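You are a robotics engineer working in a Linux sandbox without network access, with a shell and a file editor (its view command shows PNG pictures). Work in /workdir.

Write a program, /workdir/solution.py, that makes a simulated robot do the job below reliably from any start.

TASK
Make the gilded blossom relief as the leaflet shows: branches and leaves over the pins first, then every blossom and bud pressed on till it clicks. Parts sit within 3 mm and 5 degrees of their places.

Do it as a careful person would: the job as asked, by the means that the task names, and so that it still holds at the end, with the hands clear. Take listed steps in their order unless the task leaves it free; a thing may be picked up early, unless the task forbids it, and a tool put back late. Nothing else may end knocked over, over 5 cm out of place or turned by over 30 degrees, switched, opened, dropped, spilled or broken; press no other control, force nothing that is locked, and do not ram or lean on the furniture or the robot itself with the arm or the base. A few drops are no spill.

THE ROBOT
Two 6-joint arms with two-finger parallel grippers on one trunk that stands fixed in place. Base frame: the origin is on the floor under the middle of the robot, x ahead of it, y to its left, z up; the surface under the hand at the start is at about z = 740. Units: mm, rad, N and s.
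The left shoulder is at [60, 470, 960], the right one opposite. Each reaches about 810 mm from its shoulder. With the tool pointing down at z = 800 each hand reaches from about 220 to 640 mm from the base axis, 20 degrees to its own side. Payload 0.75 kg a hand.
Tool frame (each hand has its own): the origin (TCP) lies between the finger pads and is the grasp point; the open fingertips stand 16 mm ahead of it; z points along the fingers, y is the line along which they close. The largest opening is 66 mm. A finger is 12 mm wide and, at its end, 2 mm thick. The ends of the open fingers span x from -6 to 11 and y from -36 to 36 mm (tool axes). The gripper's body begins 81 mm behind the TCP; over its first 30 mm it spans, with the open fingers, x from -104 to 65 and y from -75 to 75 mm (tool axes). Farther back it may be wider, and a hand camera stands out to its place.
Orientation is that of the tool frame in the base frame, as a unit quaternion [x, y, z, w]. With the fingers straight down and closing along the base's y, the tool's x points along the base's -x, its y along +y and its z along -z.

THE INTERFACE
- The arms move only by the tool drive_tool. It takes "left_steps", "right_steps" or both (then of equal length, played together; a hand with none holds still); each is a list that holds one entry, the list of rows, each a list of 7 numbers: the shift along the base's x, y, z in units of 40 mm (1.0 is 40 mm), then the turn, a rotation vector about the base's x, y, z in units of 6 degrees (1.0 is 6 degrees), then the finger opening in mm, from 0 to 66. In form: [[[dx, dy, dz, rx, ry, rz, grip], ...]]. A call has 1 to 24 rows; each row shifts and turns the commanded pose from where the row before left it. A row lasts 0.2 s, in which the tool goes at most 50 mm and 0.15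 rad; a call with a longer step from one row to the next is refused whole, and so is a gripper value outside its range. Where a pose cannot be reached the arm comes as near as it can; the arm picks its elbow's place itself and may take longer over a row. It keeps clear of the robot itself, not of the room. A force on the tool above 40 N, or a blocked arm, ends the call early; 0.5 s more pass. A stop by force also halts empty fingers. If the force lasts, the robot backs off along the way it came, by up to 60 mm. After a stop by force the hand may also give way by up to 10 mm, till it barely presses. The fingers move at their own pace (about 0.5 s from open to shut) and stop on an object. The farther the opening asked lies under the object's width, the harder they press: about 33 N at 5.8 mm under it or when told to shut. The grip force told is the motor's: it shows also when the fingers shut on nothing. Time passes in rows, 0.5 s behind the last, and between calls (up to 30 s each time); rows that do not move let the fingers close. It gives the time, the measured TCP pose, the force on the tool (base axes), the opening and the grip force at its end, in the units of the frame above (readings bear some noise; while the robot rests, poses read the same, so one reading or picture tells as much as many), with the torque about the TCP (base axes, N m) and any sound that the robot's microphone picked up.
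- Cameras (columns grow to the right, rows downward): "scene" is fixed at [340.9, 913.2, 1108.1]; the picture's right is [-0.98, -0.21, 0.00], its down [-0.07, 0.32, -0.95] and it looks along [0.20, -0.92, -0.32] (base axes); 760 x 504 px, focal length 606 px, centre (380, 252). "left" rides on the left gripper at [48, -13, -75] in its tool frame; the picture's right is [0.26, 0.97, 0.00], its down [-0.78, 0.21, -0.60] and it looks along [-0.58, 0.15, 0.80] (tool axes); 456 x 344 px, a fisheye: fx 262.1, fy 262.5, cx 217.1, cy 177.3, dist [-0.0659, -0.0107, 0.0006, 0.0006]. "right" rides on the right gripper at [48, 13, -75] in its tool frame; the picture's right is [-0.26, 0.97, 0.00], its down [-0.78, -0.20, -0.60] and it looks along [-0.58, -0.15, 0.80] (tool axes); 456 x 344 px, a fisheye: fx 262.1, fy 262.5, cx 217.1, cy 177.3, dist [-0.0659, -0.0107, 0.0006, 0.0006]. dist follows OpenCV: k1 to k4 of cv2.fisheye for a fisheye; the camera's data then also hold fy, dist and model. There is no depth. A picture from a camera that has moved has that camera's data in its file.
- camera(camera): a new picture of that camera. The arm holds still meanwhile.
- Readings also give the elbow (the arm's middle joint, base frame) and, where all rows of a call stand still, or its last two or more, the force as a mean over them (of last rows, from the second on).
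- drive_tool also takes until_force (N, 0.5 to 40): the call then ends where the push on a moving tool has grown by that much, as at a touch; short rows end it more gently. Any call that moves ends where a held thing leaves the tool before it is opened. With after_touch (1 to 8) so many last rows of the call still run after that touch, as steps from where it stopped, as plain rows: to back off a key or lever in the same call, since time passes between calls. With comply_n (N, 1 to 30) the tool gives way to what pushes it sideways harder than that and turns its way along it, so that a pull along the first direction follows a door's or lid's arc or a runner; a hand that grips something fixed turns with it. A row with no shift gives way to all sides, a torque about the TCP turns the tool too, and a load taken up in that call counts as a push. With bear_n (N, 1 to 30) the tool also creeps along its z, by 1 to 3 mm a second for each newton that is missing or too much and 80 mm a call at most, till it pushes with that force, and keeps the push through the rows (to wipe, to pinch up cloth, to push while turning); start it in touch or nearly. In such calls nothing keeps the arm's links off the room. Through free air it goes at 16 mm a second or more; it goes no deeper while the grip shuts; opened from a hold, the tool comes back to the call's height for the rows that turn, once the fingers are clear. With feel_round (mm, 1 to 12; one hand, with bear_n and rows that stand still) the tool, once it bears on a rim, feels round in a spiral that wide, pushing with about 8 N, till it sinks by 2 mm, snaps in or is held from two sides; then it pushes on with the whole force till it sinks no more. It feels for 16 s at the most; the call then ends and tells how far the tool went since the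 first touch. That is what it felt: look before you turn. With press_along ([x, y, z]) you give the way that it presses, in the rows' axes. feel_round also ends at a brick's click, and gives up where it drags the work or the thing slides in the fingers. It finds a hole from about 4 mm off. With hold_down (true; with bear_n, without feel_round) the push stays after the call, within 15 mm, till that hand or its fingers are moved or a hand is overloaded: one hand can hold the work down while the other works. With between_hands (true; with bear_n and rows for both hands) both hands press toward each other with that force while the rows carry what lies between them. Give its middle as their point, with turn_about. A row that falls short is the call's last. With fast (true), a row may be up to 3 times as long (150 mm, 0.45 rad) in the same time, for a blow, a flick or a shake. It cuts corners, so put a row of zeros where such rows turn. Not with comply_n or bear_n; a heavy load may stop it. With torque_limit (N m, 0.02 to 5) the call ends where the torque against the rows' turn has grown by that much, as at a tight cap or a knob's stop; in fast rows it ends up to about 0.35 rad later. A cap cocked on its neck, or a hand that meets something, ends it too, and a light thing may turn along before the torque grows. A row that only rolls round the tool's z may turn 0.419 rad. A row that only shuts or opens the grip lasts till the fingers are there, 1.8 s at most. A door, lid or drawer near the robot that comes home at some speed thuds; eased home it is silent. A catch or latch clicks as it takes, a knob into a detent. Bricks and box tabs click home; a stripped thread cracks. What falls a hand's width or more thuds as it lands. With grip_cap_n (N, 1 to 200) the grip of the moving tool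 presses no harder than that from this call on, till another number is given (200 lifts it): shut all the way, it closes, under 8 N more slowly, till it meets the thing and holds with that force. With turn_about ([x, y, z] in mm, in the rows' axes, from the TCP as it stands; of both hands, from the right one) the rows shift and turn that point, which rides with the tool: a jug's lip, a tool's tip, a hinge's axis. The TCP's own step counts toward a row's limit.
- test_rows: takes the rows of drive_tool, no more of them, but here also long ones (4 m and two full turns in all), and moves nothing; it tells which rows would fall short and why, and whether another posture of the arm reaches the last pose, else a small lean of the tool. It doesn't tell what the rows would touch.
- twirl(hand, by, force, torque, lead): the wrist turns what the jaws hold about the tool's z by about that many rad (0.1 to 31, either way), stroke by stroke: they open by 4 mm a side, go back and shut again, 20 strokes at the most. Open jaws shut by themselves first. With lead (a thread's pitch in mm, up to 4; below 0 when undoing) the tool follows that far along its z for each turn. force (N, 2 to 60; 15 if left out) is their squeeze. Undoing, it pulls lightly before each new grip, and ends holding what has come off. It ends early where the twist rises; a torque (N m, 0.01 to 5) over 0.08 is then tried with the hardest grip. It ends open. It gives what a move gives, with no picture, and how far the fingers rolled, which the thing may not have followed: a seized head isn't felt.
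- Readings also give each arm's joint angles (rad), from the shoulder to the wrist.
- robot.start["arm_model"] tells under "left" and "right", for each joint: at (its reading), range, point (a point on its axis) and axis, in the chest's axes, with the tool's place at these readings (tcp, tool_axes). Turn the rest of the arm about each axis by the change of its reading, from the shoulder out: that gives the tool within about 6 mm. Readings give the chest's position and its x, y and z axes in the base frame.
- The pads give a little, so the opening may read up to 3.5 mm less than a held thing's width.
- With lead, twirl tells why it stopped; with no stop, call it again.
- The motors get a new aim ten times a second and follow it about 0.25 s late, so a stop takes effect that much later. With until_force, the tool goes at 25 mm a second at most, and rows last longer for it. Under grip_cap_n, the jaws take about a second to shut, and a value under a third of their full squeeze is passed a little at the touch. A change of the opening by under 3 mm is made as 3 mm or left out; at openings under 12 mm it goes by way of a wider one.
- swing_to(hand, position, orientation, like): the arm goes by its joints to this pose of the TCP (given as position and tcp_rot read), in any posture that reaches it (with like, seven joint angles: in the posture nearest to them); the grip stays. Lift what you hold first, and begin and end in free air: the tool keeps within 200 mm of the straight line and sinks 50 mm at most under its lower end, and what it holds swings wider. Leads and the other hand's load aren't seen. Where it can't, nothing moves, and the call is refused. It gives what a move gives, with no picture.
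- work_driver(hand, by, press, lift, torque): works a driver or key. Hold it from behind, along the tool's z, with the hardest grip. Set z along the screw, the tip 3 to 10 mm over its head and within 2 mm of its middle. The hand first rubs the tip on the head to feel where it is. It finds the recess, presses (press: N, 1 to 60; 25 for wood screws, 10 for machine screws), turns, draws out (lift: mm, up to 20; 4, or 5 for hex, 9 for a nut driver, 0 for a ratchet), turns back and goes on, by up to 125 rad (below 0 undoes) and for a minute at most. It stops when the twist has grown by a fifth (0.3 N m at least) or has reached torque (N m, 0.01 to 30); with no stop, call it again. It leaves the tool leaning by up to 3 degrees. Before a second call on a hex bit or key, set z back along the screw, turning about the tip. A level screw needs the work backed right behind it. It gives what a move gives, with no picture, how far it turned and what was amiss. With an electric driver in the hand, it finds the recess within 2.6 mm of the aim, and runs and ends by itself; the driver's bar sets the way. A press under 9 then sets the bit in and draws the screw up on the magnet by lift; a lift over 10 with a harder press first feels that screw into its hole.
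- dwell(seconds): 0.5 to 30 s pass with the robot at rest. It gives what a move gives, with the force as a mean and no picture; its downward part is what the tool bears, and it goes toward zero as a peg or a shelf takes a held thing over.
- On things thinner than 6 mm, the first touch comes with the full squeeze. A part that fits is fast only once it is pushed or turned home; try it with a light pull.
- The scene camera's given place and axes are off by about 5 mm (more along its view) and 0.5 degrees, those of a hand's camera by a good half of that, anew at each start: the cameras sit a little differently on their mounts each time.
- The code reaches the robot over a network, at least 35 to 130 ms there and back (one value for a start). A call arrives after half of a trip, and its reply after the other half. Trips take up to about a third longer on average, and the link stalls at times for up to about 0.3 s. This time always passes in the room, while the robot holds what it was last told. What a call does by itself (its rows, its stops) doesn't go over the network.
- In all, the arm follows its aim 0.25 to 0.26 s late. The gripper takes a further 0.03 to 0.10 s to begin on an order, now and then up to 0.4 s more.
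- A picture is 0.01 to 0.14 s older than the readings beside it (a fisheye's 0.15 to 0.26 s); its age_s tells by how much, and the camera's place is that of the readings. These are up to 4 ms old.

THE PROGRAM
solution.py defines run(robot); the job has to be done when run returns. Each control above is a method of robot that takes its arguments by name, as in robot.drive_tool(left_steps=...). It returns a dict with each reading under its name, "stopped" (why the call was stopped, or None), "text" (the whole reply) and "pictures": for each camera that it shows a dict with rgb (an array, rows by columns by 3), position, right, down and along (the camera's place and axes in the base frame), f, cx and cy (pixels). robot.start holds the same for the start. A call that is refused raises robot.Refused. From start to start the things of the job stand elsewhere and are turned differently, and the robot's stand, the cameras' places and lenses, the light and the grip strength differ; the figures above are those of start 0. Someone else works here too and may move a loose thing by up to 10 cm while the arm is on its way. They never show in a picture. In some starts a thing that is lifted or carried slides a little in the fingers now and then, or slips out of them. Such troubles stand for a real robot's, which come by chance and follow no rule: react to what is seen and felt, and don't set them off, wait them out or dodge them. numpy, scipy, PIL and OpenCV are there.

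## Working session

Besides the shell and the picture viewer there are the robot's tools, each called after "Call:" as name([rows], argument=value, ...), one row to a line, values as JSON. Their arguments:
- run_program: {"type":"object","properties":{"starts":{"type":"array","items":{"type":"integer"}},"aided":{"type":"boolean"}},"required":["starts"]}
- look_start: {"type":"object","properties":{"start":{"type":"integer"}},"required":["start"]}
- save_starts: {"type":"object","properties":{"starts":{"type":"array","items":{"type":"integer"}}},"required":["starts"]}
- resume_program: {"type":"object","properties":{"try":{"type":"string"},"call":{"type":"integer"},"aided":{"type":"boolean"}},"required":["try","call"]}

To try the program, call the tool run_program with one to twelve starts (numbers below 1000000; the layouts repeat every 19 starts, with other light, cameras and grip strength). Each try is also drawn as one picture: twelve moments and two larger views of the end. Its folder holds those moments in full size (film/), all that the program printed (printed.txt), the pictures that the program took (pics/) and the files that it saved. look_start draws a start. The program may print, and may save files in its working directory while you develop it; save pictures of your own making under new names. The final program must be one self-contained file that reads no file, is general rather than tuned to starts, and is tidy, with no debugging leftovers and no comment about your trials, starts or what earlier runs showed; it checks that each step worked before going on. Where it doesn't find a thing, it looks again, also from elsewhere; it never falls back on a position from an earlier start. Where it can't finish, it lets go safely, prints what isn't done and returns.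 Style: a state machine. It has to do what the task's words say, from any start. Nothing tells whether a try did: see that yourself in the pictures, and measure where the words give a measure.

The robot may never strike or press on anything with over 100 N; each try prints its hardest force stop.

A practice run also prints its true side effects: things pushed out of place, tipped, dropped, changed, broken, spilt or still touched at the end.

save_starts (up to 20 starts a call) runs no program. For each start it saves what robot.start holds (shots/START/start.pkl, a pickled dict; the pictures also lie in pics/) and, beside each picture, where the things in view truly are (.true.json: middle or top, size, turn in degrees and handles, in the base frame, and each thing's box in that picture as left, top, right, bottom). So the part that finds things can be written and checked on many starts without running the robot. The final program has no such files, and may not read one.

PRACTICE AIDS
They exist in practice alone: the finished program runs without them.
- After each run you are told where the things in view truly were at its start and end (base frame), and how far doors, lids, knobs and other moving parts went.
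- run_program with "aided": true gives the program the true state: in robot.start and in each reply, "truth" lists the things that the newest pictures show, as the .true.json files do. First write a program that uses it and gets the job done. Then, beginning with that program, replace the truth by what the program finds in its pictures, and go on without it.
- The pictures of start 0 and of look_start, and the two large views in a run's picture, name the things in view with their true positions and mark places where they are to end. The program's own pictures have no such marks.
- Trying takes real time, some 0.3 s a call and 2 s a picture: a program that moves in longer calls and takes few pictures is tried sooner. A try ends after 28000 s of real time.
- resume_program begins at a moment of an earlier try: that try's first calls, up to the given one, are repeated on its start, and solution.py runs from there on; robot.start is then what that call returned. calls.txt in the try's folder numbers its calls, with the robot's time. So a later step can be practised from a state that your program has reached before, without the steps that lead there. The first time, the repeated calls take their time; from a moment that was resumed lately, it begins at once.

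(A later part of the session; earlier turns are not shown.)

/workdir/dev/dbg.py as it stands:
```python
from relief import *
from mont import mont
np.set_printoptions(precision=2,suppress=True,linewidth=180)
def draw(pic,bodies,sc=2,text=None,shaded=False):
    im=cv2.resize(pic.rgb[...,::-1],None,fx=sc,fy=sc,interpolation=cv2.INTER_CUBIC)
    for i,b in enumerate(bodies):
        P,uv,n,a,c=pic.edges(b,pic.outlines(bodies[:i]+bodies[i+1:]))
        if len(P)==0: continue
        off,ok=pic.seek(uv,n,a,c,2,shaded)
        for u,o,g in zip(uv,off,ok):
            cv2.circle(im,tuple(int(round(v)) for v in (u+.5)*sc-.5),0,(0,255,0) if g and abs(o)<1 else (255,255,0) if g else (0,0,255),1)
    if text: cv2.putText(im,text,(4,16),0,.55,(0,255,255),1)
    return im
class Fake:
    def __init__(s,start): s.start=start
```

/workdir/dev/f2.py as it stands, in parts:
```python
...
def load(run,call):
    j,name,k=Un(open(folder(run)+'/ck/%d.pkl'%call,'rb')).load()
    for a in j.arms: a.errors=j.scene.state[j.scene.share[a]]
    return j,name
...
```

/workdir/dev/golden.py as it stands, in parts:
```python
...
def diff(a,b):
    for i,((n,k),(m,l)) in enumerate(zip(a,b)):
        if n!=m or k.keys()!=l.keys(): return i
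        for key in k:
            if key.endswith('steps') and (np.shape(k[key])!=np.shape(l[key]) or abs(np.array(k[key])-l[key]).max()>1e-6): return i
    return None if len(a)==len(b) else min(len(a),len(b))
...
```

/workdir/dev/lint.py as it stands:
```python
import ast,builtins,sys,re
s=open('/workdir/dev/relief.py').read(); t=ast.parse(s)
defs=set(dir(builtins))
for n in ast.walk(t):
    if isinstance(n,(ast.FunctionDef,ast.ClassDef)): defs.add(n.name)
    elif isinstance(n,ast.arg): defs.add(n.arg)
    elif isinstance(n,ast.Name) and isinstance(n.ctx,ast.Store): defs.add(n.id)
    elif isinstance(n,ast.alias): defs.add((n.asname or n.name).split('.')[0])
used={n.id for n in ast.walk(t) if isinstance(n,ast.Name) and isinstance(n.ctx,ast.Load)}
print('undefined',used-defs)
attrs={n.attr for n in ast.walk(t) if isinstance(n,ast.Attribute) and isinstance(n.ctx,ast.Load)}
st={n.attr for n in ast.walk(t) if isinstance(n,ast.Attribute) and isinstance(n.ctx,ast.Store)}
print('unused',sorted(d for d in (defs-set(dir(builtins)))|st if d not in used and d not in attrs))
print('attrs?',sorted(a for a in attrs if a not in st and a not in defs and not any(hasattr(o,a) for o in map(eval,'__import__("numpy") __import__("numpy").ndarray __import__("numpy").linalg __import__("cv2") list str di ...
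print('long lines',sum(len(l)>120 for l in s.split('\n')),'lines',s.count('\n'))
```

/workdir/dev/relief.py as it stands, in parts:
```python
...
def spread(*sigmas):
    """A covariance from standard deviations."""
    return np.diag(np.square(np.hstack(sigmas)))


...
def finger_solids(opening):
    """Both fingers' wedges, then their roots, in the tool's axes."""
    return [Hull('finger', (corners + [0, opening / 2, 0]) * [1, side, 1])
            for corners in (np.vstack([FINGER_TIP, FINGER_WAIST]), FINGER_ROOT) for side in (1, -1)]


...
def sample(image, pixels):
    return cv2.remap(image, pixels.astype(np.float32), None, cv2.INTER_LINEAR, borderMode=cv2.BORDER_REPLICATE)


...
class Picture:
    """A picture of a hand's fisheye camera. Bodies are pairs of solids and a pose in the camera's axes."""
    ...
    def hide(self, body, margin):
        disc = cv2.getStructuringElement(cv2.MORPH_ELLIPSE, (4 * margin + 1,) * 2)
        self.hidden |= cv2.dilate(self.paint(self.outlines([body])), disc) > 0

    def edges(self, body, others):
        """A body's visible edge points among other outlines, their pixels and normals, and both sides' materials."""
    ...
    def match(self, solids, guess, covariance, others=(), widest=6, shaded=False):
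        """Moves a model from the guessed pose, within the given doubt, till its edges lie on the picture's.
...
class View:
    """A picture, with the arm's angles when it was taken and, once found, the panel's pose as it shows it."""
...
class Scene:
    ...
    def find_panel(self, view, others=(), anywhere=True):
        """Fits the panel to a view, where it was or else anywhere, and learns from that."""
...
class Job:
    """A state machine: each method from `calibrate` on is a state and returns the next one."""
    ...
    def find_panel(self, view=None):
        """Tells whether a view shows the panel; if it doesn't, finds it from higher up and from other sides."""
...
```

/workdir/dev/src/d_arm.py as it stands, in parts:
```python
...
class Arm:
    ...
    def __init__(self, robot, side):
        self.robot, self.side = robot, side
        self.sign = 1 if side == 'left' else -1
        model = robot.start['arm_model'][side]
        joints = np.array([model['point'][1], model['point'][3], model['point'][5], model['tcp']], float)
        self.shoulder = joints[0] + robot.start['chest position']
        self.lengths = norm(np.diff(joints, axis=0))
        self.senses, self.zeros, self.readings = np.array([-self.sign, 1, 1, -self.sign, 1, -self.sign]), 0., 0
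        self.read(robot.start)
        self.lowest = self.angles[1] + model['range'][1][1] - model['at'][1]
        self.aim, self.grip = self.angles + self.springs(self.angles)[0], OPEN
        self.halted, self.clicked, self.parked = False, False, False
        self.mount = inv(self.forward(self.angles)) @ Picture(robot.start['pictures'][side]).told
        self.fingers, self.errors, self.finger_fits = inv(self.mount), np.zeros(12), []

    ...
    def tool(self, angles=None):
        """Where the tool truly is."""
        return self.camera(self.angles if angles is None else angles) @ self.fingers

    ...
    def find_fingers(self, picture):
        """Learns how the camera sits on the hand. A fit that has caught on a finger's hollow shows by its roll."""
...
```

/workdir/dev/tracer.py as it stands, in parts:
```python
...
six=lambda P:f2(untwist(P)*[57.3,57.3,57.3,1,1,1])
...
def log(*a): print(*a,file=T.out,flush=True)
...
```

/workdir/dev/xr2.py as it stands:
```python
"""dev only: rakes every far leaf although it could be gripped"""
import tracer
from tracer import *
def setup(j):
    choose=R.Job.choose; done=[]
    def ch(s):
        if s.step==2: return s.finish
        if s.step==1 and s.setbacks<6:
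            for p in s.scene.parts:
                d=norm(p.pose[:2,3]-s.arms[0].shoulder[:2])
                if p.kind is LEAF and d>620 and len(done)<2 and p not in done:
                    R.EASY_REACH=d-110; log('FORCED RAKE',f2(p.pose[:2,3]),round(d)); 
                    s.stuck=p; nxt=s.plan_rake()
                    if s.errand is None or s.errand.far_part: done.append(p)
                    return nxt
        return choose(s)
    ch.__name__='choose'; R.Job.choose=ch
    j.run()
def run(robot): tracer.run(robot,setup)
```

View /workdir/dev/a.png

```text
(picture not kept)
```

```bash
cd /workdir/dev; cat > x9.py <<'E'
import glob,sys,json
from tracer import *
out={}
for k in range(int(sys.argv[1]),int(sys.argv[2])):
    st=pickle.load(open('/workdir/shots/%d/start.pkl'%k,'rb')); job=R.Job(Fake(st))
    for arm in job.arms:
        p=Picture(st['pictures'][arm.side]); arm.find_fingers(p); f=arm.finger_fits[0]
        m=p.match(finger_solids(arm.opening)[:2],arm.fingers,spread([.002]*3,[.3]*3),widest=2)
        pts,px,n,a,b=p.edges((finger_solids(arm.opening)[:2],arm.fingers),[])
        steps=np.arange(-4,4.01,.25); L=sample(p.light.mean(-1),px[:,None]+steps[None,:,None]*n[:,None])
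        c=L[:,-1]-L[:,0]; ok=c>15; blur=np.median(c[ok]/np.diff(L[ok],axis=1).max(1)/4)
        rgb=p.rgb.astype(float); roi=rgb[20:150,130:300].reshape(-1,3); tab=np.median(roi,0)
        g=rgb.mean(-1)[20:150,130:300]; noise=np.median(abs(g-cv2.blur(g,(3,3))))
        p.hide((finger_solids(arm.opening),arm.fingers),3); v=View(arm,p); job.scene.find_panel(v)
        th=json.load(open('/workdir/shots/%d/pics/000_%s.true.json'%(k,arm.side)))['things']
        out[k,arm.side]=dict(f=f,score=m.score,blur=blur,tab=tab,noise=noise,focal=p.focal[0],shoulder=arm.shoulder,err=arm.errors.copy(),panel=v.panel is not None,things=th,told=six(arm.mount),pose=arm.tool()[:3,3])
pickle.dump(out,open('/tmp/survey_%s.pkl'%sys.argv[1],'wb'))
E
(python3 x9.py 200 280 & python3 x9.py 280 360; wait); cat > x10.py <<'E'
from tracer import *
S={**pickle.load(open('/tmp/survey_200.pkl','rb')),**pickle.load(open('/tmp/survey_280.pkl','rb'))}
K=list(S)
def ext(name,fn,n=4):
    v=np.array([fn(S[k]) for k in K]); o=v.argsort(); nm=lambda i:'%d%s:%.2f'%(K[i][0],K[i][1][0],v[i])
    print('%-8s mean %.2f sd %.2f low'%(name,v.mean(),v.std()),*map(nm,o[:n]),'| high',*map(nm,o[::-1][:n]))
for i,n in enumerate('rx ry rz x y z'.split()): ext(n,lambda s:s['f'][i]*(57.3 if i<3 else 1))
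ext('score',lambda s:s['score']); ext('blur',lambda s:s['blur']); ext('noise',lambda s:s['noise']); ext('bright',lambda s:s['tab'].mean())
ext('red',lambda s:np.log(s['tab'][0]/s['tab'][1])); ext('yellow',lambda s:np.log(s['tab'][1]/s['tab'][2])); ext('focal',lambda s:s['focal'])
for i in range(3): ext('sh%d'%i,lambda s:abs(s['shoulder'][i]))
print(sum(s['panel'] for s in S.values()),len(S))
E
python3 x10.py
```

```text
rx       mean 0.10 sd 0.20 low 286r:-0.41 220r:-0.40 267r:-0.40 219r:-0.37 | high 335l:0.55 209l:0.55 260l:0.55 236l:0.53
ry       mean 0.03 sd 0.17 low 252r:-0.49 278l:-0.48 206l:-0.42 356r:-0.40 | high 314l:0.48 284r:0.44 209l:0.41 326l:0.40
rz       mean 0.03 sd 0.19 low 286r:-0.54 281l:-0.47 265r:-0.41 248l:-0.40 | high 305l:0.65 313l:0.48 208l:0.47 267l:0.46
x        mean -0.25 sd 2.69 low 250l:-7.96 298l:-6.75 332l:-6.65 295l:-6.22 | high 223r:7.43 223l:6.08 359l:5.97 263l:5.92
y        mean -0.10 sd 1.84 low 266r:-5.37 343r:-5.16 223l:-5.07 224r:-4.72 | high 254r:4.78 324l:4.76 218l:4.69 307r:3.86
z        mean -0.10 sd 3.01 low 271r:-8.08 314r:-7.32 331r:-7.25 223l:-7.19 | high 295l:8.68 253l:7.08 314l:7.02 286l:6.63
score    mean 0.97 sd 0.02 low 270l:0.83 346l:0.88 218l:0.90 330l:0.90 | high 205r:0.99 221r:0.99 274r:0.99 341r:0.99
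blur     mean 1.87 sd 0.33 low 346l:1.33 296l:1.33 309r:1.34 220l:1.36 | high 259r:2.73 356l:2.72 279r:2.69 229l:2.65
noise    mean 0.76 sd 0.28 low 226l:0.33 293r:0.33 213l:0.37 276r:0.37 | high 316r:1.37 266r:1.33 331l:1.33 300l:1.33
bright   mean 134.31 sd 16.99 low 274l:101.67 334l:102.00 285l:102.00 307r:102.67 | high 337r:193.33 238l:187.33 211r:183.67 299r:180.67
red      mean 0.15 sd 0.06 low 328r:0.00 267r:0.01 353r:0.03 315l:0.04 | high 273l:0.34 235l:0.32 256l:0.31 295l:0.30
yellow   mean 0.22 sd 0.15 low 328r:0.06 285r:0.08 348r:0.08 353l:0.09 | high 318l:0.94 280l:0.93 223l:0.93 254l:0.93
focal    mean 262.10 sd 0.00 low 200l:262.10 200r:262.10 201l:262.10 201r:262.10 | high 359r:262.10 359l:262.10 358r:262.10 358l:262.10
sh0      mean 59.99 sd 0.10 low 231l:59.80 231r:59.80 332l:59.80 332r:59.80 | high 221r:60.20 221l:60.20 331r:60.20 331l:60.20
sh1      mean 470.00 sd 0.10 low 218r:469.80 221l:469.80 222r:469.80 223r:469.80 | high 218l:470.20 222l:470.20 221r:470.20 357r:470.20
sh2      mean 960.00 sd 0.10 low 325l:959.70 325r:959.70 335l:959.80 335r:959.80 | high 326l:960.30 326r:960.30 333l:960.20 333r:960.20
268 320
```

```bash
cd /workdir; cat solution.py | head -30; ls dev | head -100; cat dev/sol_trace.py
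```

```text
import sys,os; sys.path.insert(0,'/workdir/dev')
import xr2,drops
def run(robot):
    k=int(os.getcwd().split('start')[-1])
    if k<74: xr2.run(robot)
    else: drops.run(robot,chance=.4,most=6,steep=60)
__pycache__
a.png
b.png
ba.py
ba2.py
build.py
cases.py
cs.py
data0.pkl
data0.py
dbg.py
drops.py
e1.py
ed.py
ev
ex.py
ex2.py
f1.py
f2.py
f3.py
f4.py
f5.py
f6.py
f7.py
f8.py
f9.py
fing.py
fing2.py
fit0.pkl
fit0.py
fit1.pkl
fit1.py
fit2.py
g1.py
g2.py
geo.py
golden.py
good_022.py
id1.py
id2.py
kin0.py
leaf.py
leaf2.py
leaflet0.png
leaflet1.png
leaflet10.png
leaflet11.png
leaflet12.png
leaflet13.png
leaflet14.png
leaflet15.png
leaflet16.png
leaflet17.png
leaflet18.png
leaflet2.png
leaflet3.png
leaflet4.png
leaflet5.png
leaflet6.png
leaflet7.png
leaflet8.png
leaflet9.png
lint.py
m0.png
m1.png
m2.png
m3.png
m4.png
mont.py
off.py
ortho.py
p1.py
p2.py
p3.py
parts.py
parts2.py
plot.py
rec.py
ref.png
relief.py
replay.py
sm.py
sol_trace.py
src
src_023
src_025
src_026
src_031
src_036
src_037
src_mid
stiff.py
stiff2.py
t1.py
t2.py
t3.py
t4.py
t5.py
t6.py
t7.py
import sys; sys.path.insert(0,'/workdir/dev')
from tracer import run
```

```bash
cd /workdir/dev; python3 build.py; python3 lint.py; wc -l src/*; cat build.py
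```

```text
undefined set()
unused ['_', '__str__']
attrs? ['Refused', 'as_matrix', 'as_rotvec', 'default_rng', 'drive_tool', 'from_matrix', 'from_quat', 'uniform']
long lines 0 lines 2217
   120 src/a_geometry.py
   230 src/b_shapes.py
   196 src/c_vision.py
   195 src/d_arm.py
   336 src/e_scene.py
   477 src/f_plan.py
   663 src/g_job.py
  2217 total
import glob,sys
s=''.join(open(f).read() for f in sorted(glob.glob('/workdir/dev/src/*.py')))
open('/workdir/dev/relief.py','w').write(s)
if len(sys.argv)>1: open('/workdir/solution.py','w').write(s)
```

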